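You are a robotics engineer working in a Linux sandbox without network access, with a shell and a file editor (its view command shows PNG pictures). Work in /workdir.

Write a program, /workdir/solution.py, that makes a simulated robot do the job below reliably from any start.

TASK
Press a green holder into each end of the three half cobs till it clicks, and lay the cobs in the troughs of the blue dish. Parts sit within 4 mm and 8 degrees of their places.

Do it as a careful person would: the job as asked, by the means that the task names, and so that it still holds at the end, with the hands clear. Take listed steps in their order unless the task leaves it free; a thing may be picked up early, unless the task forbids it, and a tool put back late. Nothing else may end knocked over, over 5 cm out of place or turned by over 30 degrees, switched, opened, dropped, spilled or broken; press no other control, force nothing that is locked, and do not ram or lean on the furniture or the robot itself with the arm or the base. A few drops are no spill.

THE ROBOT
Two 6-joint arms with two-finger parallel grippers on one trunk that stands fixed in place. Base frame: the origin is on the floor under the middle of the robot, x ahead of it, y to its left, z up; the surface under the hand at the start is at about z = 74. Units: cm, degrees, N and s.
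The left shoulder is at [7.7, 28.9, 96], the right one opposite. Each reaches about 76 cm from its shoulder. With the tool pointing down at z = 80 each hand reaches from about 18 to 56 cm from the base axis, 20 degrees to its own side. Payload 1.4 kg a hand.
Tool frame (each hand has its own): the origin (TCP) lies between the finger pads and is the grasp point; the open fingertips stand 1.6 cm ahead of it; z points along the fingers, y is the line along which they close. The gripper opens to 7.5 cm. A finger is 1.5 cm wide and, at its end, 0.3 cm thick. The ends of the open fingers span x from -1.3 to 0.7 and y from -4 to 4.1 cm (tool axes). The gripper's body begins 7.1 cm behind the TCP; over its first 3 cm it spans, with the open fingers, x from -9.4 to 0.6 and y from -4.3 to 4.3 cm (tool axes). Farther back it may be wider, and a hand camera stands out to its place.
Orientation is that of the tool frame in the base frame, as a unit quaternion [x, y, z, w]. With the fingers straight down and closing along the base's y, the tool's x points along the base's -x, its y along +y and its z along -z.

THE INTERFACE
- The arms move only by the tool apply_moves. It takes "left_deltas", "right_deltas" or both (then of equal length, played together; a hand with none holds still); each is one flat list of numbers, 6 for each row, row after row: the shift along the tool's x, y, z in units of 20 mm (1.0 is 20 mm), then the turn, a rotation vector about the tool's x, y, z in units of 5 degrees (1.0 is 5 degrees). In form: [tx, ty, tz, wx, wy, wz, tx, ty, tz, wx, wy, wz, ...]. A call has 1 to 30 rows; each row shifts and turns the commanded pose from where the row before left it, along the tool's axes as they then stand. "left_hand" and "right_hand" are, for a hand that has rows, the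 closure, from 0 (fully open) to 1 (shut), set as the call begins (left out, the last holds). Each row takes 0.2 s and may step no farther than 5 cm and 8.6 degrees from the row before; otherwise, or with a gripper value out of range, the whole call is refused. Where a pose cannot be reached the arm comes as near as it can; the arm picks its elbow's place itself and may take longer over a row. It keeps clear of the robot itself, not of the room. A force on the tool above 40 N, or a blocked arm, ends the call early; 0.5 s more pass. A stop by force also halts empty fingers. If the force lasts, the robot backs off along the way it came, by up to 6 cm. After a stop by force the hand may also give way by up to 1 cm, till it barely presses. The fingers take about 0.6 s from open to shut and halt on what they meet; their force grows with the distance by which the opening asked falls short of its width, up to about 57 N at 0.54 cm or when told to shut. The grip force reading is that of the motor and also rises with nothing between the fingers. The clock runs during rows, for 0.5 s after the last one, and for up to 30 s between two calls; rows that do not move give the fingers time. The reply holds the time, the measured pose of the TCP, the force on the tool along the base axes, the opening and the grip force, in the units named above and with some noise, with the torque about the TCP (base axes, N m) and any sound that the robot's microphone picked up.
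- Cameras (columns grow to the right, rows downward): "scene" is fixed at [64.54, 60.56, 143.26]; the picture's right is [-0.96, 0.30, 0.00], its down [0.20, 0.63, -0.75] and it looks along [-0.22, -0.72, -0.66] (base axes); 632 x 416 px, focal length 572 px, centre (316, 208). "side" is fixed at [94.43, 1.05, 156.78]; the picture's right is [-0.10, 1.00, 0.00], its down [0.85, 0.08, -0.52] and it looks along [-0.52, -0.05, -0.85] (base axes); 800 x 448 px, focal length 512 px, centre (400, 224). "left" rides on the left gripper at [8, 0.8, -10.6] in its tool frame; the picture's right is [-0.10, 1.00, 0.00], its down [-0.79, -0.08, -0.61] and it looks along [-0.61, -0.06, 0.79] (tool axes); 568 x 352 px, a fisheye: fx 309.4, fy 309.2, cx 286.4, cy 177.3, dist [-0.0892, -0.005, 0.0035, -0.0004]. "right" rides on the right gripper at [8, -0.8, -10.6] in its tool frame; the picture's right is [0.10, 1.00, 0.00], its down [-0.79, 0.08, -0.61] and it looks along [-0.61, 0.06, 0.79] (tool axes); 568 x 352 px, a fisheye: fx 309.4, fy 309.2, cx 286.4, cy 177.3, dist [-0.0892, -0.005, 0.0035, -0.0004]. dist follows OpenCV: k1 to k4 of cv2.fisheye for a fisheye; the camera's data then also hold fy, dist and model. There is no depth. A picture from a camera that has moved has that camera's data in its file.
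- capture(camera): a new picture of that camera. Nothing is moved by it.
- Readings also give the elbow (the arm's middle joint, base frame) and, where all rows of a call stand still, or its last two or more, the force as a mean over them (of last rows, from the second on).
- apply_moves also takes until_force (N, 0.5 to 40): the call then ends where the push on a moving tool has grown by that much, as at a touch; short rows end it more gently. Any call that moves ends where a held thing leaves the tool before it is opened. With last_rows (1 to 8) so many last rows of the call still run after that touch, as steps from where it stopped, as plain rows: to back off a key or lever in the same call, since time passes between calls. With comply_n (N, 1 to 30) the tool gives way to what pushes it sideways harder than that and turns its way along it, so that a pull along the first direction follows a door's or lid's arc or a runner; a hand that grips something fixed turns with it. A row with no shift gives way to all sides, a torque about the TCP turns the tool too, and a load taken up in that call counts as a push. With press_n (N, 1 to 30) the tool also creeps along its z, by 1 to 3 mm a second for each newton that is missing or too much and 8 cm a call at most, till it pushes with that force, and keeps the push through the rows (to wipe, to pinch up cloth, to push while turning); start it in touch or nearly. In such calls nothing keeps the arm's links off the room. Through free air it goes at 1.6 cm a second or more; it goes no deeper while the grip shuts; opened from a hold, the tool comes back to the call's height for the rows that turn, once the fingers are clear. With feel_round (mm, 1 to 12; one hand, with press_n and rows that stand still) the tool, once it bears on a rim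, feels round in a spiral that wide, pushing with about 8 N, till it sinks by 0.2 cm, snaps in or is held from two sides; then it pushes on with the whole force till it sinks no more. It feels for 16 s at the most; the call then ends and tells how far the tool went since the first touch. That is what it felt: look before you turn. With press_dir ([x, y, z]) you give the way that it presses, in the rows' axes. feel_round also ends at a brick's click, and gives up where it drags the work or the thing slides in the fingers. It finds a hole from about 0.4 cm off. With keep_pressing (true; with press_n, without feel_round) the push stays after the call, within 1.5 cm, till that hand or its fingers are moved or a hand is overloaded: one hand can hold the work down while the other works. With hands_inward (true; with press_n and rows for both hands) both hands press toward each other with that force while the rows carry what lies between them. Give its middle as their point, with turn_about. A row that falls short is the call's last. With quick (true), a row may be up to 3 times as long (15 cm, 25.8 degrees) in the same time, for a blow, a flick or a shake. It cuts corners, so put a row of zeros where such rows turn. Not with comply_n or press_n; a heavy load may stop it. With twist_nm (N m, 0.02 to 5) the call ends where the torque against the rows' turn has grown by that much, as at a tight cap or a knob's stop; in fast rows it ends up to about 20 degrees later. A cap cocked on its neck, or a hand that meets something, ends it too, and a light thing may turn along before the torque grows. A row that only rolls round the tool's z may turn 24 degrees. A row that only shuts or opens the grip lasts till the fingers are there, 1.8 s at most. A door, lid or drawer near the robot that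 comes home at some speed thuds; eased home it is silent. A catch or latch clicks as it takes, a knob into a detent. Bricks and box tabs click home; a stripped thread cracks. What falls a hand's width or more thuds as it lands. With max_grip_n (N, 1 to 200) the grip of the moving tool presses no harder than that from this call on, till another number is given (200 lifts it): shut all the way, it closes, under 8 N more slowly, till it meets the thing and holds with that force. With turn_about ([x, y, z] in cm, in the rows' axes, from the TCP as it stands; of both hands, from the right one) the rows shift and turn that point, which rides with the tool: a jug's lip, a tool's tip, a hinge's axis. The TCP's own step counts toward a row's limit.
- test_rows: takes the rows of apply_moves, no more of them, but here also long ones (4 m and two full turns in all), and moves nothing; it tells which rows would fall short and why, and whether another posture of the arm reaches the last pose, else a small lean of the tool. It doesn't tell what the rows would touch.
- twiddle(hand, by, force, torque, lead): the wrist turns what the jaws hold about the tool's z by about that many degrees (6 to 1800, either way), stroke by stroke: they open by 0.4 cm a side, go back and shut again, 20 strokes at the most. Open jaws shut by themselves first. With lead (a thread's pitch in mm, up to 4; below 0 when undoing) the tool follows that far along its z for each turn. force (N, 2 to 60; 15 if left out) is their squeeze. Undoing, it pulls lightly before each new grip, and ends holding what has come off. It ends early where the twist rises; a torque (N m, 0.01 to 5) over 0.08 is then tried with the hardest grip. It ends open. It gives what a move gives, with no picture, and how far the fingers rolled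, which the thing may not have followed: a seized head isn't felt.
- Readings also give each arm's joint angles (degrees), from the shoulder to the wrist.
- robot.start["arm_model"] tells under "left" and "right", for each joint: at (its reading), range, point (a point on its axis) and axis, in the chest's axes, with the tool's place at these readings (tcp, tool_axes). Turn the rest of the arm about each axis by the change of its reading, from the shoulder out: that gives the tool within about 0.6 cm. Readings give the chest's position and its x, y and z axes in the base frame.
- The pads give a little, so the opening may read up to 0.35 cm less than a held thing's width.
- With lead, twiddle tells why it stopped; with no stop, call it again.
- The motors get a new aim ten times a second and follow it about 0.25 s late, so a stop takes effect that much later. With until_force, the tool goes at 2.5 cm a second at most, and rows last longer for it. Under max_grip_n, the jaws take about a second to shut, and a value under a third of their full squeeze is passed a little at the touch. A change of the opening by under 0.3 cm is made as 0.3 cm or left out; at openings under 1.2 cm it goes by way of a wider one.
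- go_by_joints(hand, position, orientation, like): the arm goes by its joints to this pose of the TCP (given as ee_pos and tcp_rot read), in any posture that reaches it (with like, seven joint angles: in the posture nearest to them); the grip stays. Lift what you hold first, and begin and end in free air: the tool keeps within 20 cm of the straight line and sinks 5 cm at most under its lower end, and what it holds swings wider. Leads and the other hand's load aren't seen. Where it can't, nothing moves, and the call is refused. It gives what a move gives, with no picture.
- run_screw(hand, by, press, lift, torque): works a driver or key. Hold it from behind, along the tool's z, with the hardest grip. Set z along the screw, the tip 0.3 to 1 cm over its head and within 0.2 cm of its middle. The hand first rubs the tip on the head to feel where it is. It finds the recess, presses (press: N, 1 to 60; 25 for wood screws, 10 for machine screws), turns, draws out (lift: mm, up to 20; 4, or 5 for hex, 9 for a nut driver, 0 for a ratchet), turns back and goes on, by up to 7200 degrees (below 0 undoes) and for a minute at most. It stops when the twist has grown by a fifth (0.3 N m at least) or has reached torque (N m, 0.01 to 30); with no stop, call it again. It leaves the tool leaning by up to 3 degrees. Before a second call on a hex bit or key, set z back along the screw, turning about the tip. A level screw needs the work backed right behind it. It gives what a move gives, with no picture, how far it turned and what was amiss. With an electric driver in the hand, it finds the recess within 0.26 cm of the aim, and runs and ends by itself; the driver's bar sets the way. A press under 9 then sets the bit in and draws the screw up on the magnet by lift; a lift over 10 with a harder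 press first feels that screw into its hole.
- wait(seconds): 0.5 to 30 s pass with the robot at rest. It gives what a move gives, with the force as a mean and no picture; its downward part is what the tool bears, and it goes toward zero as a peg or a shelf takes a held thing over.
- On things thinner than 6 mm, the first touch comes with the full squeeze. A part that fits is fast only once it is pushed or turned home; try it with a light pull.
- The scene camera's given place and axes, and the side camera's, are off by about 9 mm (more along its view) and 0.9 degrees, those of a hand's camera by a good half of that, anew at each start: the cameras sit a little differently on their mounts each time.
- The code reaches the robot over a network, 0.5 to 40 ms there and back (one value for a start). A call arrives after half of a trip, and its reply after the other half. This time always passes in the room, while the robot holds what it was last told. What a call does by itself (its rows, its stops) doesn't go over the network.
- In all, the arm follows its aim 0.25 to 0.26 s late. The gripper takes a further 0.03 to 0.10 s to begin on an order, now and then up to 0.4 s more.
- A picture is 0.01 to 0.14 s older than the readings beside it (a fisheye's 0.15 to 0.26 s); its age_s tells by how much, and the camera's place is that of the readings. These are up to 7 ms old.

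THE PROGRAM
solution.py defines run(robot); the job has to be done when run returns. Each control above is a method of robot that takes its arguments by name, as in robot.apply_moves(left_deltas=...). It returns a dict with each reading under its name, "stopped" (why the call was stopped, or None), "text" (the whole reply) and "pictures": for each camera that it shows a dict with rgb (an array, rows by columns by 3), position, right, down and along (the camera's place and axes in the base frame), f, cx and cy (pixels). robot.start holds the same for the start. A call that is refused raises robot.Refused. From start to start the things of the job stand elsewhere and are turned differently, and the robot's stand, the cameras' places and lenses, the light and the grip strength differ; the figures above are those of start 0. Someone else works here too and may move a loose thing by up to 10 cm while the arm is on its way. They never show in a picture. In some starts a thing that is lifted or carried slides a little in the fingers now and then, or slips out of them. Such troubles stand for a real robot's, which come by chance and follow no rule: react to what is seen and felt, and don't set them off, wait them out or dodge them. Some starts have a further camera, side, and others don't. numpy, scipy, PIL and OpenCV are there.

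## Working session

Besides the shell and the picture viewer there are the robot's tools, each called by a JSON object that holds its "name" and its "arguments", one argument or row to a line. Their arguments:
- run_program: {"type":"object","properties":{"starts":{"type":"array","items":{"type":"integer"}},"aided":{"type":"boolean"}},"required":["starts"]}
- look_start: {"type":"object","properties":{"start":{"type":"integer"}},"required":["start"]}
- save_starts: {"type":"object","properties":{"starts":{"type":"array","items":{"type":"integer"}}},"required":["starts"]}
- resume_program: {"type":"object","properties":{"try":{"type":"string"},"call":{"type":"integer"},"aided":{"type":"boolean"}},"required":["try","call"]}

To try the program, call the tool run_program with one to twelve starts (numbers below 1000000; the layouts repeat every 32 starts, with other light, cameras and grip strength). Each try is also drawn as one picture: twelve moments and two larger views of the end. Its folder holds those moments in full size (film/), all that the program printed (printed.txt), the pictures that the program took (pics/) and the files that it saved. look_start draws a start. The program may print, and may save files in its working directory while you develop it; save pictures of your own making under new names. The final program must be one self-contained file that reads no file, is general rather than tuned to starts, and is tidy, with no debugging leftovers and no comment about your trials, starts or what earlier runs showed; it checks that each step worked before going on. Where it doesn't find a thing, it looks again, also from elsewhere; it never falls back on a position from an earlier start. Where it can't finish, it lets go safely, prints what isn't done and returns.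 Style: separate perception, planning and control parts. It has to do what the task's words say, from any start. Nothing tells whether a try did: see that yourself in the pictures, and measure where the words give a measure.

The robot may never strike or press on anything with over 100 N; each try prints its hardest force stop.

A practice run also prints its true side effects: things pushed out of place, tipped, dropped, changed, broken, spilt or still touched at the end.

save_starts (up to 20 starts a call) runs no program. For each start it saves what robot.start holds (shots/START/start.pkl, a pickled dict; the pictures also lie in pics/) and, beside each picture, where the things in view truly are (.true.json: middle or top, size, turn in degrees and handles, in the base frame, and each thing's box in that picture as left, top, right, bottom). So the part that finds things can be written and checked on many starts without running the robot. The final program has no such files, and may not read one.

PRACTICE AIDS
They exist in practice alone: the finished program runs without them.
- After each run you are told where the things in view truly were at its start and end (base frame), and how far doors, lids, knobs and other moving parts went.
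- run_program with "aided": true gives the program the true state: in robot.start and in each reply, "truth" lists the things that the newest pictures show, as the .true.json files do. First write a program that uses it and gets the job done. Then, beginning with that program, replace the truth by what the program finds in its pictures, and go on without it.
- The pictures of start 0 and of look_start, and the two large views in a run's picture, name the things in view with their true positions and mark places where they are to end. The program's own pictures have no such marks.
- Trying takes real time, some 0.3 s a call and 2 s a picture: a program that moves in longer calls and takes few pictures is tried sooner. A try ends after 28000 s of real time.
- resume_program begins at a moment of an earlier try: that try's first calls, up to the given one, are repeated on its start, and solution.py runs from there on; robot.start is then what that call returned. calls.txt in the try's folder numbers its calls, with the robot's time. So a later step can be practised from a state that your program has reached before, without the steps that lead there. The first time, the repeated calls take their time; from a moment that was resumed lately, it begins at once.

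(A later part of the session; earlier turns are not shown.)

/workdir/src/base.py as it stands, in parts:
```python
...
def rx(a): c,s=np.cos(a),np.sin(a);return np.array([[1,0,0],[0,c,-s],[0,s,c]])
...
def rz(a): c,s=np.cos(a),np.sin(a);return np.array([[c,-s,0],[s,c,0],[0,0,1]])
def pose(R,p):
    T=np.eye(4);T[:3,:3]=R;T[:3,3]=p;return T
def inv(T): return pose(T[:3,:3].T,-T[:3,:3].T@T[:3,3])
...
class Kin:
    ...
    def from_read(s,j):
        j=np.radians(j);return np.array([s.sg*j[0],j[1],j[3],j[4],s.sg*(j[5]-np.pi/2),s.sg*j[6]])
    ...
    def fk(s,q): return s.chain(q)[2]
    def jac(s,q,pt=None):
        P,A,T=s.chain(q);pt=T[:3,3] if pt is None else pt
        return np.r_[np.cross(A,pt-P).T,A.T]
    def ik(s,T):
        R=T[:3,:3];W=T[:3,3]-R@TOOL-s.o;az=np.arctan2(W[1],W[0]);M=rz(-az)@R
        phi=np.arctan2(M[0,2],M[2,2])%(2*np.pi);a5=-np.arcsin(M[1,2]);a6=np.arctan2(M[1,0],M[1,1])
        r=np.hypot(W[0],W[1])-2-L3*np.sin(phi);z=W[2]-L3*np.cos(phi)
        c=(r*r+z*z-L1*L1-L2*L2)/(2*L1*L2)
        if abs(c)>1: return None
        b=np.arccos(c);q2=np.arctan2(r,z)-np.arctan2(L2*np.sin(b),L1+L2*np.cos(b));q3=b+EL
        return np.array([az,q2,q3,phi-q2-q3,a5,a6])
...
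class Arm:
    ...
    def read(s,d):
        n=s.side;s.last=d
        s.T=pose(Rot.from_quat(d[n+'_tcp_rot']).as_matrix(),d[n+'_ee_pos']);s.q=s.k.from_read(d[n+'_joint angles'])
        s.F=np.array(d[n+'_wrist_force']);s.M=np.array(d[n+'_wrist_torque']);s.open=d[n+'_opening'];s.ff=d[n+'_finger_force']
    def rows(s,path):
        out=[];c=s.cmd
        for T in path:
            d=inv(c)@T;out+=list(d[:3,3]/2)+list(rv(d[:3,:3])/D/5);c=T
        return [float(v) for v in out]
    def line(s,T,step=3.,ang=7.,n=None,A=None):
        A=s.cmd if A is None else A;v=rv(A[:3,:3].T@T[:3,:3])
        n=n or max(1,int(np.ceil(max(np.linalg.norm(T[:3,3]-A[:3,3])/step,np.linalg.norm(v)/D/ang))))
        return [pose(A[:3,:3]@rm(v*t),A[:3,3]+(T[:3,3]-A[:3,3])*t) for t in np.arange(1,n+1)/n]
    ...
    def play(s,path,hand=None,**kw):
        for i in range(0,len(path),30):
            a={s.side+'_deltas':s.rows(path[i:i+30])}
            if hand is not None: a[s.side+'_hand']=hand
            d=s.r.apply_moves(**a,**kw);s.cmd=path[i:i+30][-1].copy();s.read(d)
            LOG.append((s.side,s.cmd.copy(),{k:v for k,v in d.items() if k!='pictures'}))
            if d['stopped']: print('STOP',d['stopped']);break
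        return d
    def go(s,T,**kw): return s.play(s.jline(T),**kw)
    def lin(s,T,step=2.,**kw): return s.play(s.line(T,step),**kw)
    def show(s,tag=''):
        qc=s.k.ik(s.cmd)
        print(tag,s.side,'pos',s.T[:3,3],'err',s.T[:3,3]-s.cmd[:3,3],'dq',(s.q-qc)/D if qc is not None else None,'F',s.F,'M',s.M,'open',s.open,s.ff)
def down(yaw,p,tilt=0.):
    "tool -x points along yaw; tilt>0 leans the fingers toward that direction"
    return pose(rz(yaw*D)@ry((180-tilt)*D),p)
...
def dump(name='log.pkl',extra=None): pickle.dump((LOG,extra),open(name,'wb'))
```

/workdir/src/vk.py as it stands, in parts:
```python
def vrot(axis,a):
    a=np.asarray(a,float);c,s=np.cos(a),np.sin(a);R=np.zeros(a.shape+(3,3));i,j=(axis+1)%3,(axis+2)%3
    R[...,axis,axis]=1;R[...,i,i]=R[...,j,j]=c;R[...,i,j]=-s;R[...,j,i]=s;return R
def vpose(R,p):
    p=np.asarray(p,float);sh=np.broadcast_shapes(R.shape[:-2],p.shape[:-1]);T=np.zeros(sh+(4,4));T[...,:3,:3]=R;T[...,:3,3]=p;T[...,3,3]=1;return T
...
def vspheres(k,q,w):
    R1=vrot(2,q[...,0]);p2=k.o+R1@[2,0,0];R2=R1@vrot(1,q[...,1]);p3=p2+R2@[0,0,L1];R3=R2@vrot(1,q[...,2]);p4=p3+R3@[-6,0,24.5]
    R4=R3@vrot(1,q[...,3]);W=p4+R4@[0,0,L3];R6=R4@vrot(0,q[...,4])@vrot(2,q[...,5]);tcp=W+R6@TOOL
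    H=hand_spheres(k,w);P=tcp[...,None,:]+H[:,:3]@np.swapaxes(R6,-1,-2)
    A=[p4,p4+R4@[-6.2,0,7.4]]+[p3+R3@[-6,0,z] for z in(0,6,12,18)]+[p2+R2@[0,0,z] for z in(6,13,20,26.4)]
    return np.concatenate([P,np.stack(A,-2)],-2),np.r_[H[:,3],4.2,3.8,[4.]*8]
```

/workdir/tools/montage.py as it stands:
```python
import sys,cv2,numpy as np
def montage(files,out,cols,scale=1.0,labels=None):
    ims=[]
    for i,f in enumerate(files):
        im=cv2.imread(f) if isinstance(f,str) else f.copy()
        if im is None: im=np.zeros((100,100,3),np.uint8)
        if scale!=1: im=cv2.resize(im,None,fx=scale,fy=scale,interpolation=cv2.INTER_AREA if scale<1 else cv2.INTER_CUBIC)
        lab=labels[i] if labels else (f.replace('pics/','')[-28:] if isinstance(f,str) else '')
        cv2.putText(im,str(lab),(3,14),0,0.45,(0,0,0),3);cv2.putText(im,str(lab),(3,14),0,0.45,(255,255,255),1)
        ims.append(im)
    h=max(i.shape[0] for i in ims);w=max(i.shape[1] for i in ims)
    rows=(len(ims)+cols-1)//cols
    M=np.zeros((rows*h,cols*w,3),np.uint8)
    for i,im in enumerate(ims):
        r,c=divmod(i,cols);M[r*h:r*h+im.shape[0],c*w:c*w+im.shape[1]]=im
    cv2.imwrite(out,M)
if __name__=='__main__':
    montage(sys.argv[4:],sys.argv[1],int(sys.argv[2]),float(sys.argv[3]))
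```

```bash
cd /workdir; cat > src/meet.py <<'E'
def in_hand(alpha,sign,p):
    "thing frame in the tool: x along (sign*cos a,0,sin a), z roughly up (toward the palm)"
    x=np.array([sign*np.cos(alpha*D),0,np.sin(alpha*D)]);y=np.array([0,-sign,0.]);return pose(np.c_[x,y,np.cross(x,y)],p)
def meet_search(kC,kH,Gc,Gh,centre,N=60000,rel=(90,-90,180),seed=0,top=300,spread=(8,12,4)):
    "Gc: cob frame in C's tool with x out of the end to fill. Gh: holder in H's tool, x to the pin. returns cob pose, rel roll"
    rng=np.random.default_rng(seed)
    R=vrot(2,rng.uniform(-np.pi,np.pi,N))@vrot(1,rng.uniform(-60,60,N)*D)@vrot(0,rng.uniform(-np.pi,np.pi,N))
    p=centre+rng.uniform(-1,1,(N,3))*spread;X=vpose(R,p);rr=rng.choice(rel,N)*D
    TC=X@inv(Gc);qC,mC=vik(kC,TC)
    def th(d): return X@vpose(vrot(0,rr)@rz(np.pi),[5.5+1.7+d,0,0])@inv(Gh)
    qH,mH=vik(kH,th(0));qH2,mH2=vik(kH,th(5))
    m=np.minimum(np.minimum(mC,mH),mH2)/D;i=np.argsort(-m)[:top*5];i=i[m[i]>5]
    PC,rC=vspheres(kC,qC[i],4.5);PH,rH=vspheres(kH,qH[i],1.8)
    cl=np.array([(np.linalg.norm(a[:,None]-b[None],axis=-1)-rC[:,None]-rH).min() for a,b in zip(PC,PH)])
    lo=np.minimum((PC[...,2]-rC).min(1),(PH[...,2]-rH).min(1))-74
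    sc=np.minimum(m[i],30)/10+np.minimum(cl,3)+np.minimum(lo-6,1);j=np.argsort(-sc)[:5]
    for a in j:
        b=i[a];print('m %.0f cl %.1f lo %.1f'%(m[b],cl[a],lo[a]),'p',p[b],'ax',R[b,:,0],'rel',rr[b]/D,'qC',np.round(qC[b]/D),'qH',np.round(qH[b]/D))
    b=i[j[0]];return X[b],rr[b]
E
cat > tools/t.py <<'E'
for f in('base','vk','meet'):exec(open(f'src/{f}.py').read())
kL,kR=Kin('left'),Kin('right')
for ah,sh in((20,-1),(20,1)):
  for sc in(1,-1):
    for rel in((90,-90),(180,),(0,)):
        print('holder',ah,sh,'cob end',sc,'rel',rel)
        try: meet_search(kL,kR,in_hand(0,sc,[0,0,.7]),in_hand(ah,sh,[-.1,0,1.1]),np.array([40,3,88]),N=200000,rel=rel)
        except Exception as e: print(e)
E
python3 tools/t.py | awk '/^holder/{n=0} n++<3'
```

```text
holder 20 -1 cob end 1 rel (90, -90)
m 32 cl 4.3 lo 10.6 p [43.44 -6.97 87.47] ax [-0.96 -0.2  -0.21] rel -90.0 qC [-29.  41. 112. -38.  43. -60.] qH [ 29.   6. 131.   7.  -7.  22.]
m 32 cl 4.3 lo 7.6 p [39.78  7.66 84.8 ] ax [-0.73 -0.38  0.58] rel -90.0 qC [-12.  43.  95.  44.  47. -50.] qH [ 31.  48.  74.  56. -51.  32.]
holder 20 -1 cob end 1 rel (180,)
m 14 cl 5.7 lo 9.9 p [45.01  2.98 91.09] ax [-0.91 -0.24  0.35] rel 180.0 qC [ -13.   47.  120.  -69.   63. -104.] qH [ 21.  38. 128. -68. -64. 103.]
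m 9 cl 5.7 lo 9.4 p [47.92  2.13 90.99] ax [-0.83 -0.33  0.46] rel 180.0 qC [ -14.   48.  117.  -64.   57. -109.] qH [ 17.  42. 115. -54. -74. 104.]
holder 20 -1 cob end 1 rel (0,)
m 40 cl -3.3 lo 11.2 p [46.51  8.67 89.93] ax [-0.78 -0.33 -0.53] rel 0.0 qC [-34.  31.  83.  48. -27. -53.] qH [ 52.  26. 112.  -7.  22.  19.]
m 45 cl -3.3 lo 9.8 p [44.69  9.15 87.  ] ax [-0.93  0.16 -0.34] rel 0.0 qC [-30.  32.  87.  43.  -8. -19.] qH [60. 46. 73. 43. 36. 63.]
holder 20 -1 cob end -1 rel (90, -90)
m 31 cl 2.2 lo 11.2 p [42.22 -0.42 90.48] ax [-0.13 -0.97 -0.21] rel -90.0 qC [-61.  38. 125. -54. -54.  87.] qH [ 23.  31.  85.  56. -33. -56.]
m 31 cl 2.2 lo 12.2 p [41.66  4.09 91.47] ax [-0.14 -0.93 -0.35] rel -90.0 qC [-58.  26. 131. -37. -52.  86.] qH [ 25.  38.  78.  57. -44. -53.]
holder 20 -1 cob end -1 rel (180,)
m 14 cl 4.4 lo 11.0 p [47.19 -0.36 91.84] ax [-0.64 -0.22  0.73] rel 180.0 qC [-24.  33. 130. -68.  50.  46.] qH [ 14.  33. 109.  -7. -73.  93.]
m 14 cl 4.4 lo 8.2 p [47.36 -4.79 89.96] ax [-0.49 -0.13  0.86] rel 180.0 qC [-26.  39. 117. -58.  57.  38.] qH [  9.  31. 115. -10. -73. 104.]
holder 20 -1 cob end -1 rel (0,)
m 41 cl -4.4 lo 9.0 p [45.61 -7.08 84.87] ax [-0.16 -0.83  0.53] rel 0.0 qC [-44.  37.  94.   9.   9.  46.] qH [ 39.  30.  92.  47.  26. -55.]
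m 33 cl -4.4 lo 14.1 p [45.66 -7.12 91.28] ax [-0.05 -0.63  0.78] rel 0.0 qC [-48.  26. 115. -27. -10.  27.] qH [ 46.  20. 103.  35.  46. -80.]
holder 20 1 cob end 1 rel (90, -90)
m 37 cl 6.3 lo 7.8 p [40.02 14.92 85.35] ax [ 0.02 -0.66  0.75] rel 90.0 qC [  1.  39. 105.  50.  48. -81.] qH [ 61.  27. 116. -20.  48.  69.]
m 37 cl 6.3 lo 11.5 p [32.24  3.81 88.  ] ax [-0.91  0.41  0.02] rel -90.0 qC [-25.  34.  96.  51.  48.  -0.] qH [ 78.  14. 130.  -2.  27. -79.]
holder 20 1 cob end 1 rel (180,)
m 19 cl 6.0 lo 8.5 p [45.79  4.89 90.37] ax [-0.56 -0.26  0.78] rel 180.0 qC [-10.  42. 108.  -9.  69. -96.] qH [ 27.  24. 134. -67. -55. -34.]
m 18 cl 6.0 lo 8.6 p [43.17  7.68 90.54] ax [-0.43 -0.29  0.85] rel 180.0 qC [ -7.  37. 115.  -2.  70. -95.] qH [ 31.  22. 132. -63. -54. -26.]
holder 20 1 cob end 1 rel (0,)
m 34 cl -1.4 lo 7.5 p [45.41 -6.31 86.6 ] ax [-0.48  0.83 -0.28] rel 0.0 qC [-56.  59.  53.  48. -44.   6.] qH [ 60.  40. 108.   1.  51. -73.]
m 31 cl -1.4 lo 7.8 p [34.02  2.21 90.7 ] ax [-0.8   0.06 -0.6 ] rel 0.0 qC [-48.   6. 120.  19. -15. -35.] qH [ 81.  41. 102.  49.  57. -86.]
holder 20 1 cob end -1 rel (90, -90)
m 36 cl 2.6 lo 11.1 p [34.01  8.97 87.26] ax [ 0.94 -0.33  0.09] rel 90.0 qC [-22.  24. 104.  45.  31.  -3.] qH [ 28.  40.  96.   6. -49.  51.]
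m 47 cl 2.6 lo 14.0 p [47.04 13.03 88.92] ax [ 0.54 -0.35  0.76] rel 90.0 qC [-19.  12. 124.  -5.  11.   9.] qH [ 30.  40.  90. -21. -38.  30.]
holder 20 1 cob end -1 rel (180,)
m 26 cl 4.2 lo 10.5 p [44.45  6.39 90.05] ax [-0.54 -0.28  0.79] rel 180.0 qC [-14.  22. 134. -39.  62.  60.] qH [ 28.  22. 129. -53. -62. -43.]
m 26 cl 4.2 lo 11.2 p [45.27 -5.31 91.39] ax [-0.61 -0.12  0.78] rel 180.0 qC [-27.  34. 116. -41.  62.  54.] qH [ 15.   5. 143. -43. -62. -51.]
holder 20 1 cob end -1 rel (0,)
m 31 cl -3.5 lo 13.6 p [43.49 -8.56 91.99] ax [ 0.17 -0.66  0.74] rel 0.0 qC [-62.  38.  98. -19. -57.  17.] qH [ 23.  -8. 135.  -7.   9.  51.]
m 31 cl -3.5 lo 14.0 p [39.03 -5.97 90.04] ax [ 0.48 -0.52  0.71] rel 0.0 qC [-64.  38.  86.  28. -57. -21.] qH [ 25.  -1. 122.  13.  -1.  45.]
```

```bash
cd /workdir; cat > src/exp.py <<'E'
caps=[]
def cap(robot,a,c=None):
    d=robot.capture(camera=c or a.side);caps.append((c or a.side,a.q.copy(),a.T.copy(),a.open,d['truth']));return d
def high(d): return [(t['name'][-3:],t['centre'],t['yaw'],t['tilt'],t['foot_top_z']) for t in d['truth'] if t['centre'][2]>78 and t['name']!='leaflet']
def settle(a,T,n=2):
    for _ in range(n):
        e=a.k.ik(T)-a.q;a.lin(a.k.fk(a.k.ik(a.cmd)+e))
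def run(robot):
    L=Arm(robot,'left');R=Arm(robot,'right')
    Gc=in_hand(0,-1,[-.1,0,.5]);Gh=in_hand(20,-1,[-.1,0,1.1])
    up=lambda T,h:pose(T[:3,:3],T[:3,3]+[0,0,h])
    T=pose(rz(54*D),[37.3,8,76.25])@inv(Gc);print(L.k.ik(T)/D)
    R.go(down(0,[32,-20,95]))
    L.go(up(T,10));cap(robot,L);L.lin(T);L.play([L.cmd]*5,hand=1.);cap(robot,L);L.lin(up(T,12));L.show()
    T=pose(rz(258*D),[37.5+1.2*np.cos(78*D),-22.7+1.2*np.sin(78*D),74.9])@inv(Gh);print(R.k.ik(T)/D)
    R.go(up(T,8),hand=.45);cap(robot,R);R.lin(up(T,.2));cap(robot,R);R.play([R.cmd]*5,hand=1.);R.lin(up(T,12));R.show();d=cap(robot,R);print(high(d))
    X,rr=meet_search(L.k,R.k,Gc,Gh,np.array([38,3,88]),N=200000,rel=(90,-90))
    th=lambda d:X@pose(rx(rr)@rz(np.pi),[5.5+1.7+d,0,0])@inv(Gh)
    L.go(X@inv(Gc));settle(L,X@inv(Gc));L.show()
    R.go(th(9));settle(R,th(9));cap(robot,R);R.lin(th(4));settle(R,th(4));R.show();d=cap(robot,R);print(high(d));d=cap(robot,L);print(high(d));d=cap(robot,L,'scene');print(high(d));d=cap(robot,L,'side');print(high(d))
    print('X',repr(np.round(X,4).tolist()),rr,'holder centre',(X@[5.5+1.7+4-1.2,0,0,1]));print(repr(L.cmd.tolist()),repr(R.cmd.tolist()))
    dump(extra=caps)
E
cat src/base.py src/vk.py src/meet.py src/exp.py > solution.py
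```

```text
(no output)
```

{"name": "run_program", "arguments": {
  "starts": [7],
  "aided": true
}}

```text
start 7: the program ran to its end; ended at 34 s after 28 calls; force stops 0; side effects: cob is still touched; cob holder5 is still touched; picture: runs/007_start7/film.png
truly, at the start (base frame, cm): corn dish middle [53.3, -1.4, 75.0], turned -126.0 degrees; half corn cob middle [56.1, 24.7, 76.2], turned 39.0 degrees; half corn cob middle [37.3, 8.0, 76.2], turned -126.0 degrees; half corn cob middle [28.7, -4.8, 76.2], turned -94.0 degrees; corn holder middle [63.4, 14.4, 74.9], turned -93.0 degrees; corn holder middle [62.1, 7.0, 74.9], turned -60.0 degrees; corn holder middle [68.2, 9.8, 74.9], turned -133.0 degrees; corn holder middle [37.5, -10.9, 74.9], turned -13.0 degrees; corn holder middle [47.2, -14.5, 74.9], turned 1.0 degrees; corn holder middle [37.5, -22.7, 74.9], turned 78.0 degrees; crooked bamboo piece middle [19.6, -20.4, 75.0], turned -45.0 degrees; zigzag bamboo piece middle [27.8, -29.9, 75.0], turned -133.0 degrees; tee bamboo piece middle [17.0, -32.2, 75.0], turned -47.0 degrees; thick bamboo piece middle [25.1, -40.4, 75.0], turned 41.0 degrees; leaflet middle [66.3, -22.3, 87.3], turned -134.0 degrees
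truly, at the end (base frame, cm): corn dish middle [53.3, -1.4, 75.0], turned -126.0 degrees; half corn cob middle [56.1, 24.7, 76.2], turned 39.0 degrees; half corn cob middle [34.2, -2.6, 86.7], turned 35.0 degrees; half corn cob middle [28.7, -4.8, 76.2], turned -94.0 degrees; corn holder middle [63.4, 14.4, 74.9], turned -93.0 degrees; corn holder middle [62.1, 7.0, 74.9], turned -60.0 degrees; corn holder middle [68.2, 9.8, 74.9], turned -133.0 degrees; corn holder middle [37.5, -10.9, 74.9], turned -13.0 degrees; corn holder middle [47.2, -14.5, 74.9], turned 1.0 degrees; corn holder middle [25.5, -9.4, 89.7], turned 137.0 degrees; crooked bamboo piece middle [19.6, -20.4, 75.0], turned -45.0 degrees; zigzag bamboo piece middle [27.8, -29.9, 75.0], turned -133.0 degrees; tee bamboo piece middle [17.0, -32.2, 75.0], turned -47.0 degrees; thick bamboo piece middle [25.1, -40.4, 75.0], turned 41.0 degrees; leaflet middle [66.3, -22.3, 87.3], turned -134.0 degrees; iron frame middle [11.0, -47.7, 74.9], turned -135.0 degrees
.47 113.08  42.77  17.23 121.57]
 right pos [ 37.67 -20.94  88.01] err [-0.18  0.13  0.11] dq [-0.3  -0.16 -0.19 -0.06 -0.63 -4.07] F [-0.1  0.5 -2.2] M [ 0.01 -0.02  0.  ] open 1.68 50.3
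[('cob', [36.8, 8.3, 87.3], -128.0, 1, [84.9, 89.7]), ('der', [37.3, -22.8, 86.3], -143.0, 90, [85.4, 87.2])]
m 32 cl 2.0 lo 11.4 p [32.82 -3.41 88.2 ] ax [-0.74 -0.64  0.19] rel -90.0 qC [-57.  10. 143. -28.   0.  77.] qH [ 27.  14. 112.  50. -35.  -3.]
m 32 cl 2.0 lo 12.0 p [33.77 -7.14 88.78] ax [-0.84 -0.53  0.08] rel -90.0 qC [-57.  16. 137. -30.   3.  86.] qH [ 21.   4. 124.  40. -33.   0.]
m 32 cl 2.0 lo 11.2 p [40.22 -0.42 90.48] ax [-0.13 -0.97 -0.21] rel -90.0 qC [-63.  36. 127. -54. -56.  86.] qH [ 24.  27.  91.  53. -33. -55.]
m 31 cl 2.0 lo 8.0 p [38.16 -5.65 84.84] ax [-0.7  -0.68  0.23] rel -90.0 qC [-53.  28. 137. -48.  -0.  75.] qH [ 23.  28.  98.  56. -28. -14.]
m 33 cl 2.0 lo 13.3 p [35.1  -8.29 90.66] ax [-0.49 -0.87 -0.01] rel -90.0 qC [-70.  32. 130. -55. -39.  79.] qH [ 22.   7. 112.  52. -23. -35.]
 left pos [32.62 -3.02 88.58] err [-0.63  0.77 -1.54] dq [-0.09  0.52  0.97  1.66  0.2  -0.38] F [-0.5  3.2 -1.3] M [ 0.05  0.02 -0.07] open 4.47 45.4
 right pos [ 24.7  -11.25  91.1 ] err [-0.54 -0.77  0.7 ] dq [-1.27 -0.2  -1.    4.34 -1.74 -5.23] F [ 1.  -0.4  0.3] M [0.03 0.05 0.01] open 1.68 50.1
[('cob', [34.2, -2.6, 86.7], 35.0, 53, [82.6, 90.9]), ('der', [25.5, -9.4, 89.7], 137.0, 83, [88.1, 91.3])]
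[('cob', [34.2, -2.6, 86.7], 35.0, 53, [82.6, 90.9]), ('der', [25.5, -9.4, 89.7], 137.0, 83, [88.1, 91.3])]
[('cob', [34.2, -2.6, 86.7], 35.0, 53, [82.6, 90.9]), ('der', [25.5, -9.4, 89.7], 137.0, 83, [88.1, 91.3])]
[('cob', [34.2, -2.6, 86.7], 35.0, 53, [82.6, 90.9]), ('der', [25.5, -9.4, 89.7], 137.0, 83, [88.1, 91.3])]
X [[-0.7449, 0.4925, -0.4501, 32.8203], [-0.6403, -0.338, 0.6898, -3.4059], [0.1876, 0.802, 0.5671, 88.1984], [0.0, 0.0, 0.0, 1.0]] -1.5707963267948966 holder centre [25.37 -9.81 90.07  1.  ]
[[0.7534272898366395, 0.45809343751372733, 0.47169664132392597, 33.249734960465254], [0.6311615961344726, -0.30273156176261823, -0.7141348899737013, -3.791596844932709], [-0.1843430456903666, 0.8357655197599518, -0.5172172053267144, 90.1228624399656], [0.0, 0.0, 0.0, 1.0]] [[-0.8943896243877517, -0.4167694604563781, -0.16238970601129693, 25.23634305139599], [-0.43521777224070435, 0.7270994069217278, 0.5309538051280065, -10.481209685961172], [-0.10321187195945243, 0.5455544604207447, -0.8316956415670668, 90.39540396993017], [0.0, 0.0, 0.0, 1.0]]
```

```bash
cd /workdir; head -3 runs/007_start7/printed.txt; python3 tools/montage.py out/a.png 3 0.9 $(ls runs/007_start7/pics/*.png | tail -n +5 | grep -v side)
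```

```text
[-28.7   39.41 102.61  37.98  -0.   -82.7 ]
 left pos [37.08  8.11 88.03] err [-0.16  0.19 -0.72] dq [ 0.1   0.81  0.51 -0.33 -0.1   0.2 ] F [-1.1 -0.1 -2.9] M [-0.05 -0.03  0.01] open 4.47 46.6
[ 18.    34.47 113.08  42.77  17.23 121.57]
```

View /workdir/out/a.png

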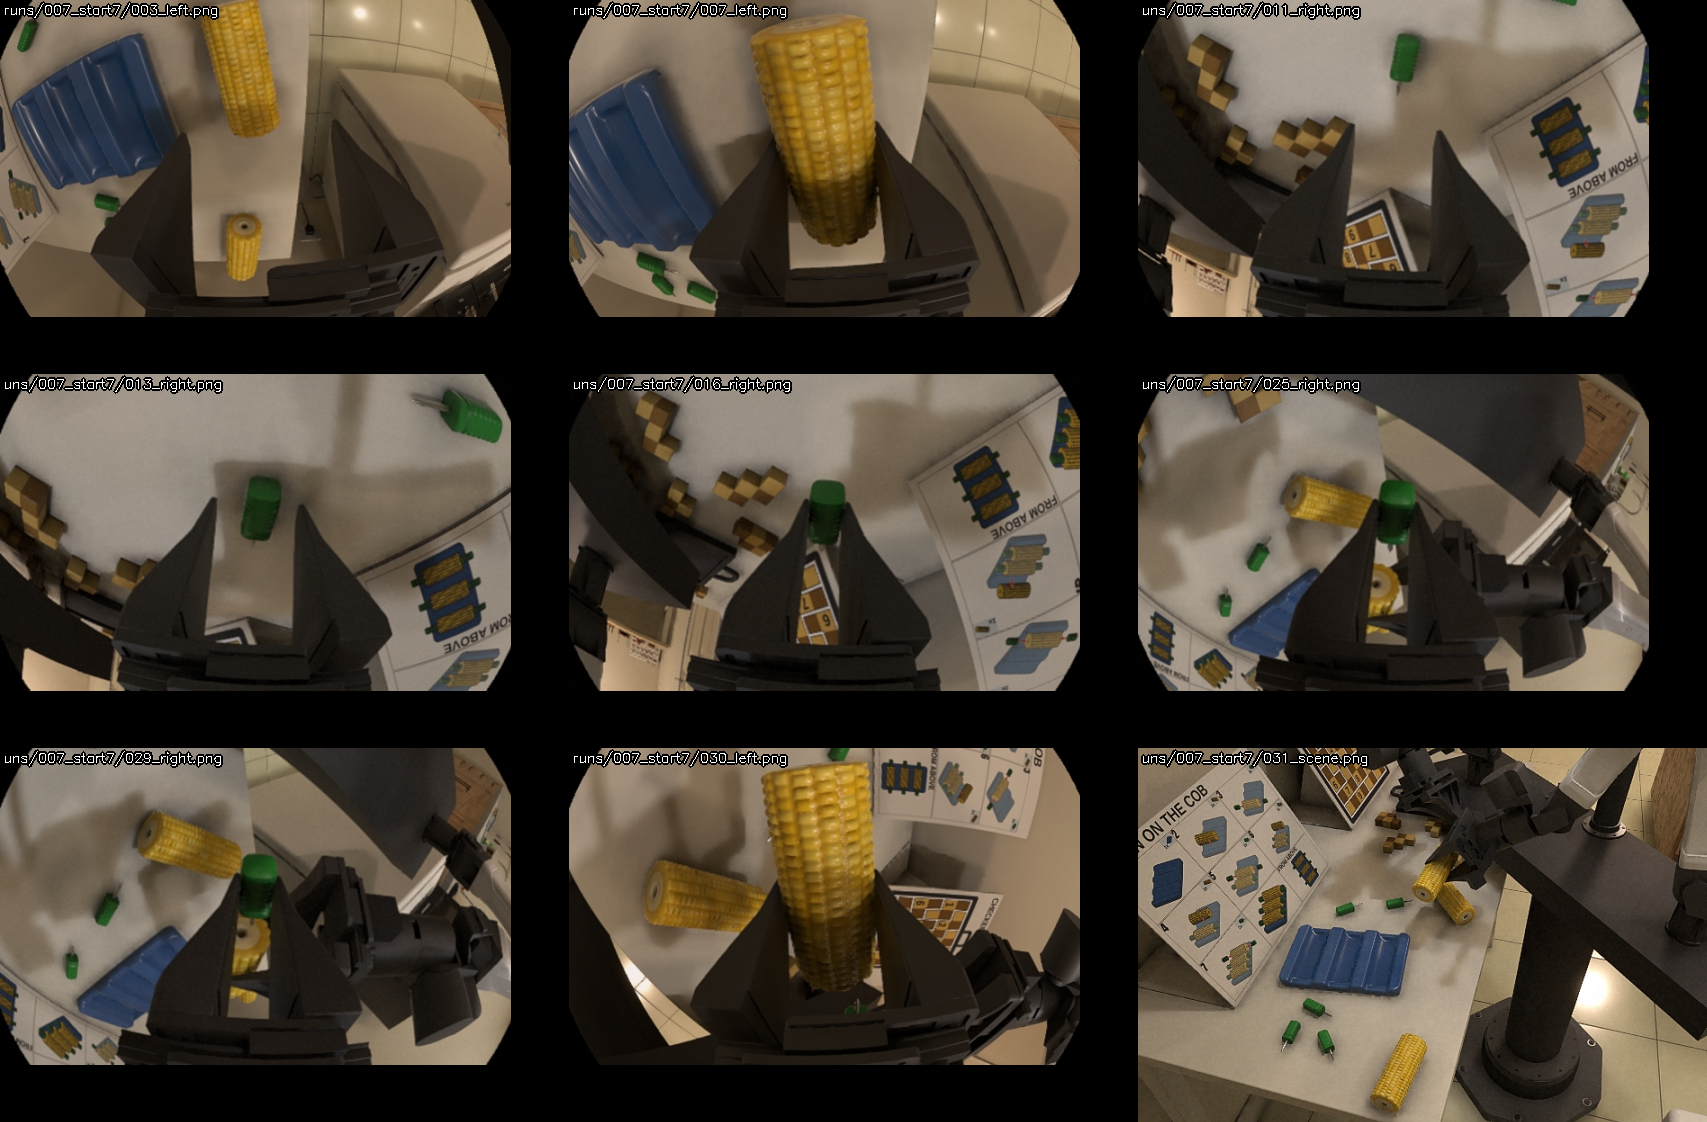

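```bash
cd /workdir; cat > src/exp.py <<'E'
caps=[]
def cap(robot,a,c=None):
    d=robot.capture(camera=c or a.side);caps.append((c or a.side,a.q.copy(),a.T.copy(),a.open,d['truth']));return d
def high(d): return [(t['name'][-3:],t['centre'],t['yaw'],t['tilt'],t['foot_top_z']) for t in d['truth'] if t['centre'][2]>78 and t['name']!='leaflet']
def run(robot):
    d0=robot.wait(seconds=.5);robot.start.update(d0)
    L=Arm(robot,'left');R=Arm(robot,'right')
    L.cmd=np.array([[0.7534272898366395, 0.45809343751372733, 0.47169664132392597, 33.249734960465254], [0.6311615961344726, -0.30273156176261823, -0.7141348899737013, -3.791596844932709], [-0.1843430456903666, 0.8357655197599518, -0.5172172053267144, 90.1228624399656], [0.0, 0.0, 0.0, 1.0]])
    u=np.array([.804,.563,-.19]);tip=np.array([27.66,-7.54,89.15])
    T=pose(rz(-4*D),tip)@pose(np.eye(3),-tip)@R.cmd;T[:3,3]+=np.array([-.29,.15,-.83])+2*u
    R.lin(T);d=cap(robot,R);print(high(d));L.read(d0)
    qL,qR,pL,pR=L.q.copy(),R.q.copy(),L.T[:3,3].copy(),R.T[:3,3].copy()
    for i in range(1,22):
        T=R.cmd.copy();T[:3,3]+=.5*u;d=R.play([T]+[T]*2);L.read(d)
        print('%.1f'%(i*.5),'R %.2f L %.2f'%((R.T[:3,3]-pR)@u,(L.T[:3,3]-pL)@u),'dqR',np.round((R.q-R.k.ik(R.cmd))/D,1),'dqL',np.round((L.q-qL)/D,1),'FR',d['right_mean force'],'FL',d['left_mean force'],[l for l in d['text'].split('\n') if 'sound' in l or 'click' in l])
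        if i%3==0: d=cap(robot,R);print(high(d))
        if d['stopped']:break
    print(d['text'])
    dump(extra=caps)
E
cat src/base.py src/vk.py src/meet.py src/exp.py > solution.py
```

```text
(no output)
```

{"name": "resume_program", "arguments": {
  "try": "007_start7",
  "call": 28,
  "aided": true
}}

```text
start 7: the program ran to its end; ended at 59 s after 31 calls; force stops 0; side effects: cob is still touched; cob holder5 is still touched; picture: runs/008_start7/film.png
truly, at the start (base frame, cm): corn dish middle [53.3, -1.4, 75.0], turned -126.0 degrees; half corn cob middle [56.1, 24.7, 76.2], turned 39.0 degrees; half corn cob middle [37.3, 8.0, 76.2], turned -126.0 degrees; half corn cob middle [28.7, -4.8, 76.2], turned -94.0 degrees; corn holder middle [63.4, 14.4, 74.9], turned -93.0 degrees; corn holder middle [62.1, 7.0, 74.9], turned -60.0 degrees; corn holder middle [68.2, 9.8, 74.9], turned -133.0 degrees; corn holder middle [37.5, -10.9, 74.9], turned -13.0 degrees; corn holder middle [47.2, -14.5, 74.9], turned 1.0 degrees; corn holder middle [37.5, -22.7, 74.9], turned 78.0 degrees; crooked bamboo piece middle [19.6, -20.4, 75.0], turned -45.0 degrees; zigzag bamboo piece middle [27.8, -29.9, 75.0], turned -133.0 degrees; tee bamboo piece middle [17.0, -32.2, 75.0], turned -47.0 degrees; thick bamboo piece middle [25.1, -40.4, 75.0], turned 41.0 degrees; leaflet middle [66.3, -22.3, 87.3], turned -134.0 degrees
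truly, at the end (base frame, cm): corn dish middle [53.3, -1.4, 75.0], turned -126.0 degrees; half corn cob middle [56.1, 24.7, 76.2], turned 39.0 degrees; half corn cob middle [35.9, 0.6, 86.0], turned 42.0 degrees; half corn cob middle [28.7, -4.8, 76.2], turned -94.0 degrees; corn holder middle [63.4, 14.4, 74.9], turned -93.0 degrees; corn holder middle [62.1, 7.0, 74.9], turned -60.0 degrees; corn holder middle [68.2, 9.8, 74.9], turned -133.0 degrees; corn holder middle [37.5, -10.9, 74.9], turned -13.0 degrees; corn holder middle [47.2, -14.5, 74.9], turned 1.0 degrees; corn holder middle [30.7, -3.8, 87.2], turned 145.0 degrees; crooked bamboo piece middle [19.6, -20.4, 75.0], turned -45.0 degrees; zigzag bamboo piece middle [27.8, -29.9, 75.0], turned -133.0 degrees; tee bamboo piece middle [17.0, -32.2, 75.0], turned -47.0 degrees; thick bamboo piece middle [25.1, -40.4, 75.0], turned 41.0 degrees; leaflet middle [66.3, -22.3, 87.3], turned -134.0 degrees

4.0 R 2.89 L 0.66 dqR [ 0.2 -0.5  0.4  2.5 -0.2 -0.1] dqL [ 0.2  0.   0.   0.7 -1.6  0. ] FR [-3.51, -2.64, 0.11] FL [0.75, 1.13, -1.9] []
4.5 R 3.15 L 0.86 dqR [ 0.2 -0.4  0.4  3.2 -0.3 -0.1] dqL [ 0.3  0.   0.   0.9 -1.9  0. ] FR [-4.33, -2.85, 1.13] FL [1.06, 1.21, -1.91] []
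[('cob', [34.8, -1.6, 86.6], 37.0, 52, [82.5, 90.6]), ('der', [28.8, -6.1, 87.8], 138.0, 80, [86.1, 89.6])]
5.0 R 3.46 L 1.07 dqR [ 0.2 -0.5  0.6  3.7 -0.4 -0. ] dqL [ 0.5  0.   0.   1.1 -2.3  0. ] FR [-5.19, -3.33, 0.96] FL [1.67, 1.79, -1.93] []
5.5 R 3.71 L 1.31 dqR [ 0.3 -0.5  0.5  4.2 -0.5  0. ] dqL [ 0.6  0.   0.   1.4 -2.7  0. ] FR [-5.13, -3.01, 0.73] FL [2.44, 1.81, -1.7] []
6.0 R 3.93 L 1.45 dqR [ 0.3 -0.7  0.8  4.6 -0.6  0. ] dqL [ 0.7  0.   0.   1.6 -3.   0. ] FR [-4.88, -3.21, 1.54] FL [2.12, 1.76, -2.13] []
[('cob', [35.1, -1.0, 86.4], 39.0, 51, [82.4, 90.4]), ('der', [29.2, -5.5, 87.7], 139.0, 78, [85.8, 89.5])]
6.5 R 4.21 L 1.58 dqR [ 0.3 -0.7  0.8  5.3 -0.7 -0. ] dqL [ 0.8  0.   0.   1.8 -3.2  0. ] FR [-4.85, -3.46, 1.72] FL [2.43, 1.93, -1.84] []
7.0 R 4.66 L 1.60 dqR [ 0.3 -0.5  0.5  5.7 -0.8 -0. ] dqL [ 0.8  0.   0.   1.8 -3.3  0. ] FR [-5.29, -3.32, 2.22] FL [2.5, 1.83, -1.92] []
7.5 R 4.92 L 1.78 dqR [ 0.3 -0.7  0.9  6.  -0.9  0.1] dqL [ 0.9  0.   0.   2.1 -3.6  0. ] FR [-5.83, -3.5, 1.64] FL [3.04, 2.33, -1.92] []
[('cob', [35.3, -0.6, 86.3], 40.0, 51, [82.3, 90.2]), ('der', [29.9, -4.8, 87.5], 141.0, 77, [85.6, 89.4])]
8.0 R 5.14 L 1.96 dqR [ 0.3 -0.7  0.9  6.8 -1.  -0.1] dqL [ 1.   0.   0.   2.2 -3.9  0. ] FR [-7.32, -4.92, 2.46] FL [3.11, 2.04, -2.29] []
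8.5 R 5.38 L 2.15 dqR [ 0.3 -0.7  1.   7.4 -1.1 -0.1] dqL [ 1.1  0.   0.   2.4 -4.2  0. ] FR [-5.99, -4.16, 2.92] FL [3.35, 2.62, -2.2] []
9.0 R 5.64 L 2.34 dqR [ 0.3 -0.6  0.8  8.1 -1.1 -0.1] dqL [ 1.3  0.   0.1  2.6 -4.6  0. ] FR [-8.19, -4.58, 2.54] FL [4.02, 2.6, -2.04] []
[('cob', [35.6, 0.0, 86.1], 41.0, 50, [82.2, 90.0]), ('der', [30.3, -4.3, 87.4], 143.0, 74, [85.4, 89.4])]
9.5 R 5.98 L 2.64 dqR [ 0.4 -0.7  0.8  8.6 -1.1 -0.1] dqL [ 1.5  0.   0.1  2.8 -4.9  0. ] FR [-7.23, -4.66, 2.89] FL [4.78, 3.17, -1.69] []
10.0 R 6.20 L 2.81 dqR [ 0.4 -0.8  1.1  8.9 -1.2 -0.2] dqL [ 1.6  0.   0.1  3.1 -5.2  0. ] FR [-7.72, -4.74, 2.91] FL [4.41, 3.21, -2.08] []
10.5 R 6.40 L 2.96 dqR [ 0.4 -0.9  1.3  9.5 -1.3 -0.3] dqL [ 1.7  0.   0.1  3.2 -5.4  0. ] FR [-9.19, -5.84, 2.79] FL [4.96, 3.8, -2.17] []
[('cob', [35.9, 0.6, 86.0], 42.0, 49, [82.1, 89.8]), ('der', [30.7, -3.8, 87.2], 145.0, 73, [85.1, 89.2])]
taken
```

```bash
cd /workdir; head -11 runs/008_start7/printed.txt; python3 - <<'E'
import sys;sys.path.insert(0,'tools')
from montage import *
import glob
F=sorted(glob.glob('runs/008_start7/pics/*_right.png'))[-8:]
print(F)
montage([(255*(cv2.imread(f)[100:300,200:400]/255.)**.7).astype(np.uint8) for f in F],'out/a.png',4,2.0)
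E
```

```text
[('cob', [34.2, -2.6, 86.7], 35.0, 53, [82.6, 90.9]), ('der', [26.6, -8.0, 88.8], 134.0, 83, [87.2, 90.4])]
0.5 R 0.37 L -0.01 dqR [ 0.2 -0.2 -0.1  0.5  0.1  0.1] dqL [0. 0. 0. 0. 0. 0.] FR [-2.09, -1.29, -0.59] FL [-0.43, 0.79, -2.06] []
1.0 R 0.89 L -0.01 dqR [ 0.4 -0.2  0.   0.4  0.1  0.3] dqL [0. 0. 0. 0. 0. 0.] FR [-2.51, -1.21, -0.55] FL [0.1, -0.09, -1.91] []
1.5 R 1.40 L -0.01 dqR [ 0.2 -0.2 -0.   0.4  0.1  0.1] dqL [0. 0. 0. 0. 0. 0.] FR [-2.33, -1.13, -0.42] FL [-0.19, 0.36, -1.99] []
[('cob', [34.2, -2.6, 86.8], 35.0, 53, [82.6, 90.9]), ('der', [27.7, -7.2, 88.4], 134.0, 83, [86.7, 90.0])]
2.0 R 1.88 L 0.00 dqR [ 0.3 -0.1  0.   0.5  0.1  0.1] dqL [0. 0. 0. 0. 0. 0.] FR [-2.42, -1.2, 0.06] FL [0.12, 0.72, -1.41] []
2.5 R 2.10 L 0.15 dqR [ 0.2 -0.4  0.2  0.9  0.1 -0. ] dqL [ 0.   0.   0.   0.  -0.5  0. ] FR [-2.72, -1.56, 0.07] FL [-0.02, 0.55, -1.73] []
3.0 R 2.36 L 0.30 dqR [ 0.2 -0.4  0.2  1.7  0.1  0. ] dqL [ 0.   0.   0.   0.2 -0.9  0. ] FR [-2.53, -1.91, 0.22] FL [0.21, 0.79, -2.64] []
[('cob', [34.5, -2.3, 86.7], 36.0, 53, [82.7, 90.8]), ('der', [28.3, -6.7, 88.1], 136.0, 81, [86.4, 89.8])]
3.5 R 2.66 L 0.49 dqR [ 0.1 -0.4  0.3  2.  -0.2 -0.1] dqL [ 0.1  0.   0.   0.4 -1.3  0. ] FR [-2.93, -1.84, 0.43] FL [0.84, 0.65, -2.01] []
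4.0 R 2.89 L 0.66 dqR [ 0.2 -0.5  0.4  2.5 -0.2 -0.1] dqL [ 0.2  0.   0.   0.7 -1.6  0. ] FR [-3.51, -2.64, 0.11] FL [0.75, 1.13, -1.9] []
['runs/008_start7/pics/037_right.png', 'runs/008_start7/pics/041_right.png', 'runs/008_start7/pics/046_right.png', 'runs/008_start7/pics/051_right.png', 'runs/008_start7/pics/055_right.png', 'runs/008_start7/pics/060_right.png', 'runs/008_start7/pics/064_right.png', 'runs/008_start7/pics/069_right.png']
```

View /workdir/out/a.png

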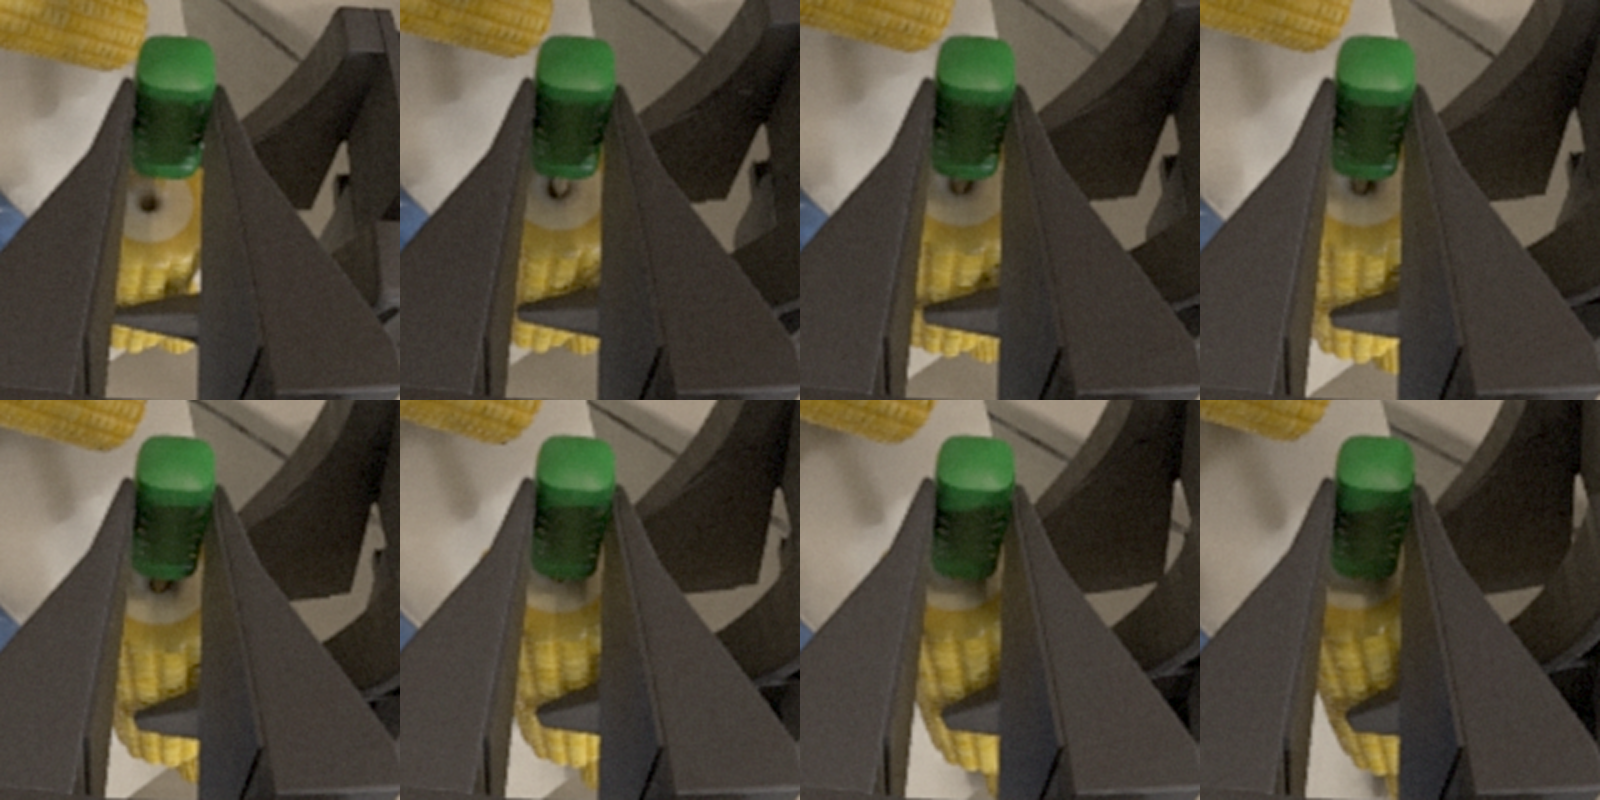

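```bash
cd /workdir; cat > tools/t.py <<'E'
for f in('base','vk'):exec(open(f'src/{f}.py').read())
LOG,caps=pickle.load(open('runs/008_start7/log.pkl','rb'))
kL,kR=Kin('left'),Kin('right')
Lc=np.array([[0.7534272898366395, 0.45809343751372733, 0.47169664132392597, 33.249734960465254], [0.6311615961344726, -0.30273156176261823, -0.7141348899737013, -3.791596844932709], [-0.1843430456903666, 0.8357655197599518, -0.5172172053267144, 90.1228624399656], [0.0, 0.0, 0.0, 1.0]])
for side,k in(('right',kR),('left',kL)):
    X=[];Y=[]
    for s,cmd,d in LOG[1:]:
        q=k.from_read(d[side+'_joint angles']);J=k.jac(q);J[:3]/=100
        X.append(J.T@np.r_[d[side+'_mean force'],d[side+'_wrist_torque']]);Y.append(q-k.ik(cmd if side=='right' else Lc))
    X=np.array(X);Y=np.array(Y)
    print(side,'tau range',X[-1]-X[0],'dq',(Y[-1]-Y[0])/D,'K',[round(float(np.polyfit(Y[:,j],X[:,j],1)[0]),1) if np.ptp(Y[:,j])>0 else 0 for j in range(6)])
    print(np.c_[X,Y/D][::4])
E
python3 tools/t.py
```

```text
right tau range [ 0.74 -0.25  2.    1.99 -0.22  0.04] dq [ 0.23 -0.69  1.42  9.05 -1.48 -0.41] K [113.5, 29.4, 79.6, 11.4, 10.9, -4.8]
[[ 0.22  0.29  0.91  0.51  0.   -0.06  0.2  -0.18 -0.08  0.46  0.14  0.13]
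 [ 0.26  0.2   1.01  0.69 -0.03  0.    0.16 -0.38  0.21  0.93  0.07 -0.02]
 [ 0.34  0.09  1.48  1.19 -0.13  0.05  0.18 -0.43  0.39  3.23 -0.29 -0.1 ]
 [ 0.35 -0.02  1.6   1.37 -0.13  0.03  0.25 -0.66  0.77  5.27 -0.74 -0.01]
 [ 0.47 -0.26  1.8   1.73 -0.19  0.07  0.27 -0.69  0.97  7.36 -1.09 -0.07]
 [ 0.96  0.05  2.91  2.5  -0.22 -0.02  0.43 -0.87  1.34  9.51 -1.34 -0.28]]
left tau range [ 2.56  0.06 -0.11 -0.01 -1.    0.07] dq [ 1.7  0.   0.1  3.2 -5.4  0. ] K [82.2, 0, -16.9, 1.0, 10.4, 0]
[[ 0.05  0.88  1.02  0.51  0.02 -0.08  0.01  0.52  0.77  1.66  0.2  -0.38]
 [ 0.15  0.68  0.73  0.35 -0.02 -0.09  0.01  0.52  0.77  1.66 -0.3  -0.38]
 [ 0.69  0.82  0.84  0.45 -0.24 -0.07  0.31  0.52  0.77  2.56 -1.7  -0.38]
 [ 1.33  0.81  0.79  0.44 -0.5  -0.03  0.81  0.52  0.77  3.46 -3.   -0.38]
 [ 1.8   0.96  0.94  0.52 -0.66 -0.04  1.11  0.52  0.77  4.06 -4.   -0.38]
 [ 2.61  0.94  0.92  0.51 -0.98 -0.01  1.71  0.52  0.87  4.86 -5.2  -0.38]]
```

```bash
cd /workdir; cat > src/exp.py <<'E'
caps=[]
K=np.array([80,80,80,10,10,10.])
def cap(robot,a,c=None):
    d=robot.capture(camera=c or a.side);caps.append((c or a.side,a.q.copy(),a.T.copy(),a.open,d['truth']));return d
def high(d): return [(t['name'][-3:],t['centre'],t['yaw'],t['tilt'],t['foot_top_z']) for t in d['truth'] if t['centre'][2]>78 and t['name']!='leaflet']
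def both(robot,L,R,TL,TR,n=3,**kw):
    pl=L.line(TL,n=n)+[TL]*2;pr=R.line(TR,n=n)+[TR]*2
    d=robot.apply_moves(left_deltas=L.rows(pl),right_deltas=R.rows(pr),**kw);L.cmd=TL.copy();R.cmd=TR.copy();L.read(d);R.read(d)
    LOG.append(('both',(TL,TR),{k:v for k,v in d.items() if k!='pictures'}));return d
def extra(d): return [l for l in d['text'].split('\n') if not l.startswith(('time','left_','right_','chest','left joints','right joints'))]
def run(robot):
    d0=robot.wait(seconds=.5);robot.start.update(d0)
    L=Arm(robot,'left');R=Arm(robot,'right')
    L.cmd=np.array([[0.7534272898366395, 0.45809343751372733, 0.47169664132392597, 33.249734960465254], [0.6311615961344726, -0.30273156176261823, -0.7141348899737013, -3.791596844932709], [-0.1843430456903666, 0.8357655197599518, -0.5172172053267144, 90.1228624399656], [0.0, 0.0, 0.0, 1.0]])
    u=np.array([.804,.563,-.19]);tip=np.array([27.66,-7.54,89.15])
    T=pose(rz(-4*D),tip)@pose(np.eye(3),-tip)@R.cmd;T[:3,3]+=np.array([-.29,.15,-.83])+2*u
    R.lin(T);L.read(d0)
    qL,qR,pL,pR=L.q.copy(),R.q.copy(),L.T[:3,3].copy(),R.T[:3,3].copy();L0=L.cmd.copy();R0=R.cmd.copy()
    adv=1.5
    for F in [0,1,2,3,4,5,6,8,10,12,14,16,18,20,22,24,26]:
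        Tn=R0.copy();Tn[:3,3]+=adv*u
        qn=R.k.ik(Tn);TR=R.k.fk(qn+R.k.jac(qn,Tn[:3,:3]@[0,0,1.1]+Tn[:3,3])[:3].T@(F*u)/100/K)
        ql=L.k.ik(L0);TL=L.k.fk(ql-L.k.jac(qL,L.k.fk(qL)[:3,3]+L0[:3,2]*.5)[:3].T@(F*u)/100/K)
        d=both(robot,L,R,TL,TR)
        r,l=(R.T[:3,3]-pR)@u,(L.T[:3,3]-pL)@u;adv=max(adv,r-l)
        print(F,'R %.2f L %.2f rel %.2f'%(r,l,r-l),'dqR',np.round((R.q-qn)/D,1),'dqL',np.round((L.q-qL)/D,1),'FR',np.round(d['right_mean force'],1),'FL',np.round(d['left_mean force'],1),extra(d),d['stopped'] or '')
        if F in(0,4,8,14,20,26) or extra(d): c=cap(robot,R);print(high(c))
        if d['stopped'] or 'click' in d['text']:break
    dump(extra=caps)
E
cat src/base.py src/vk.py src/meet.py src/exp.py > solution.py
```

```text
(no output)
```

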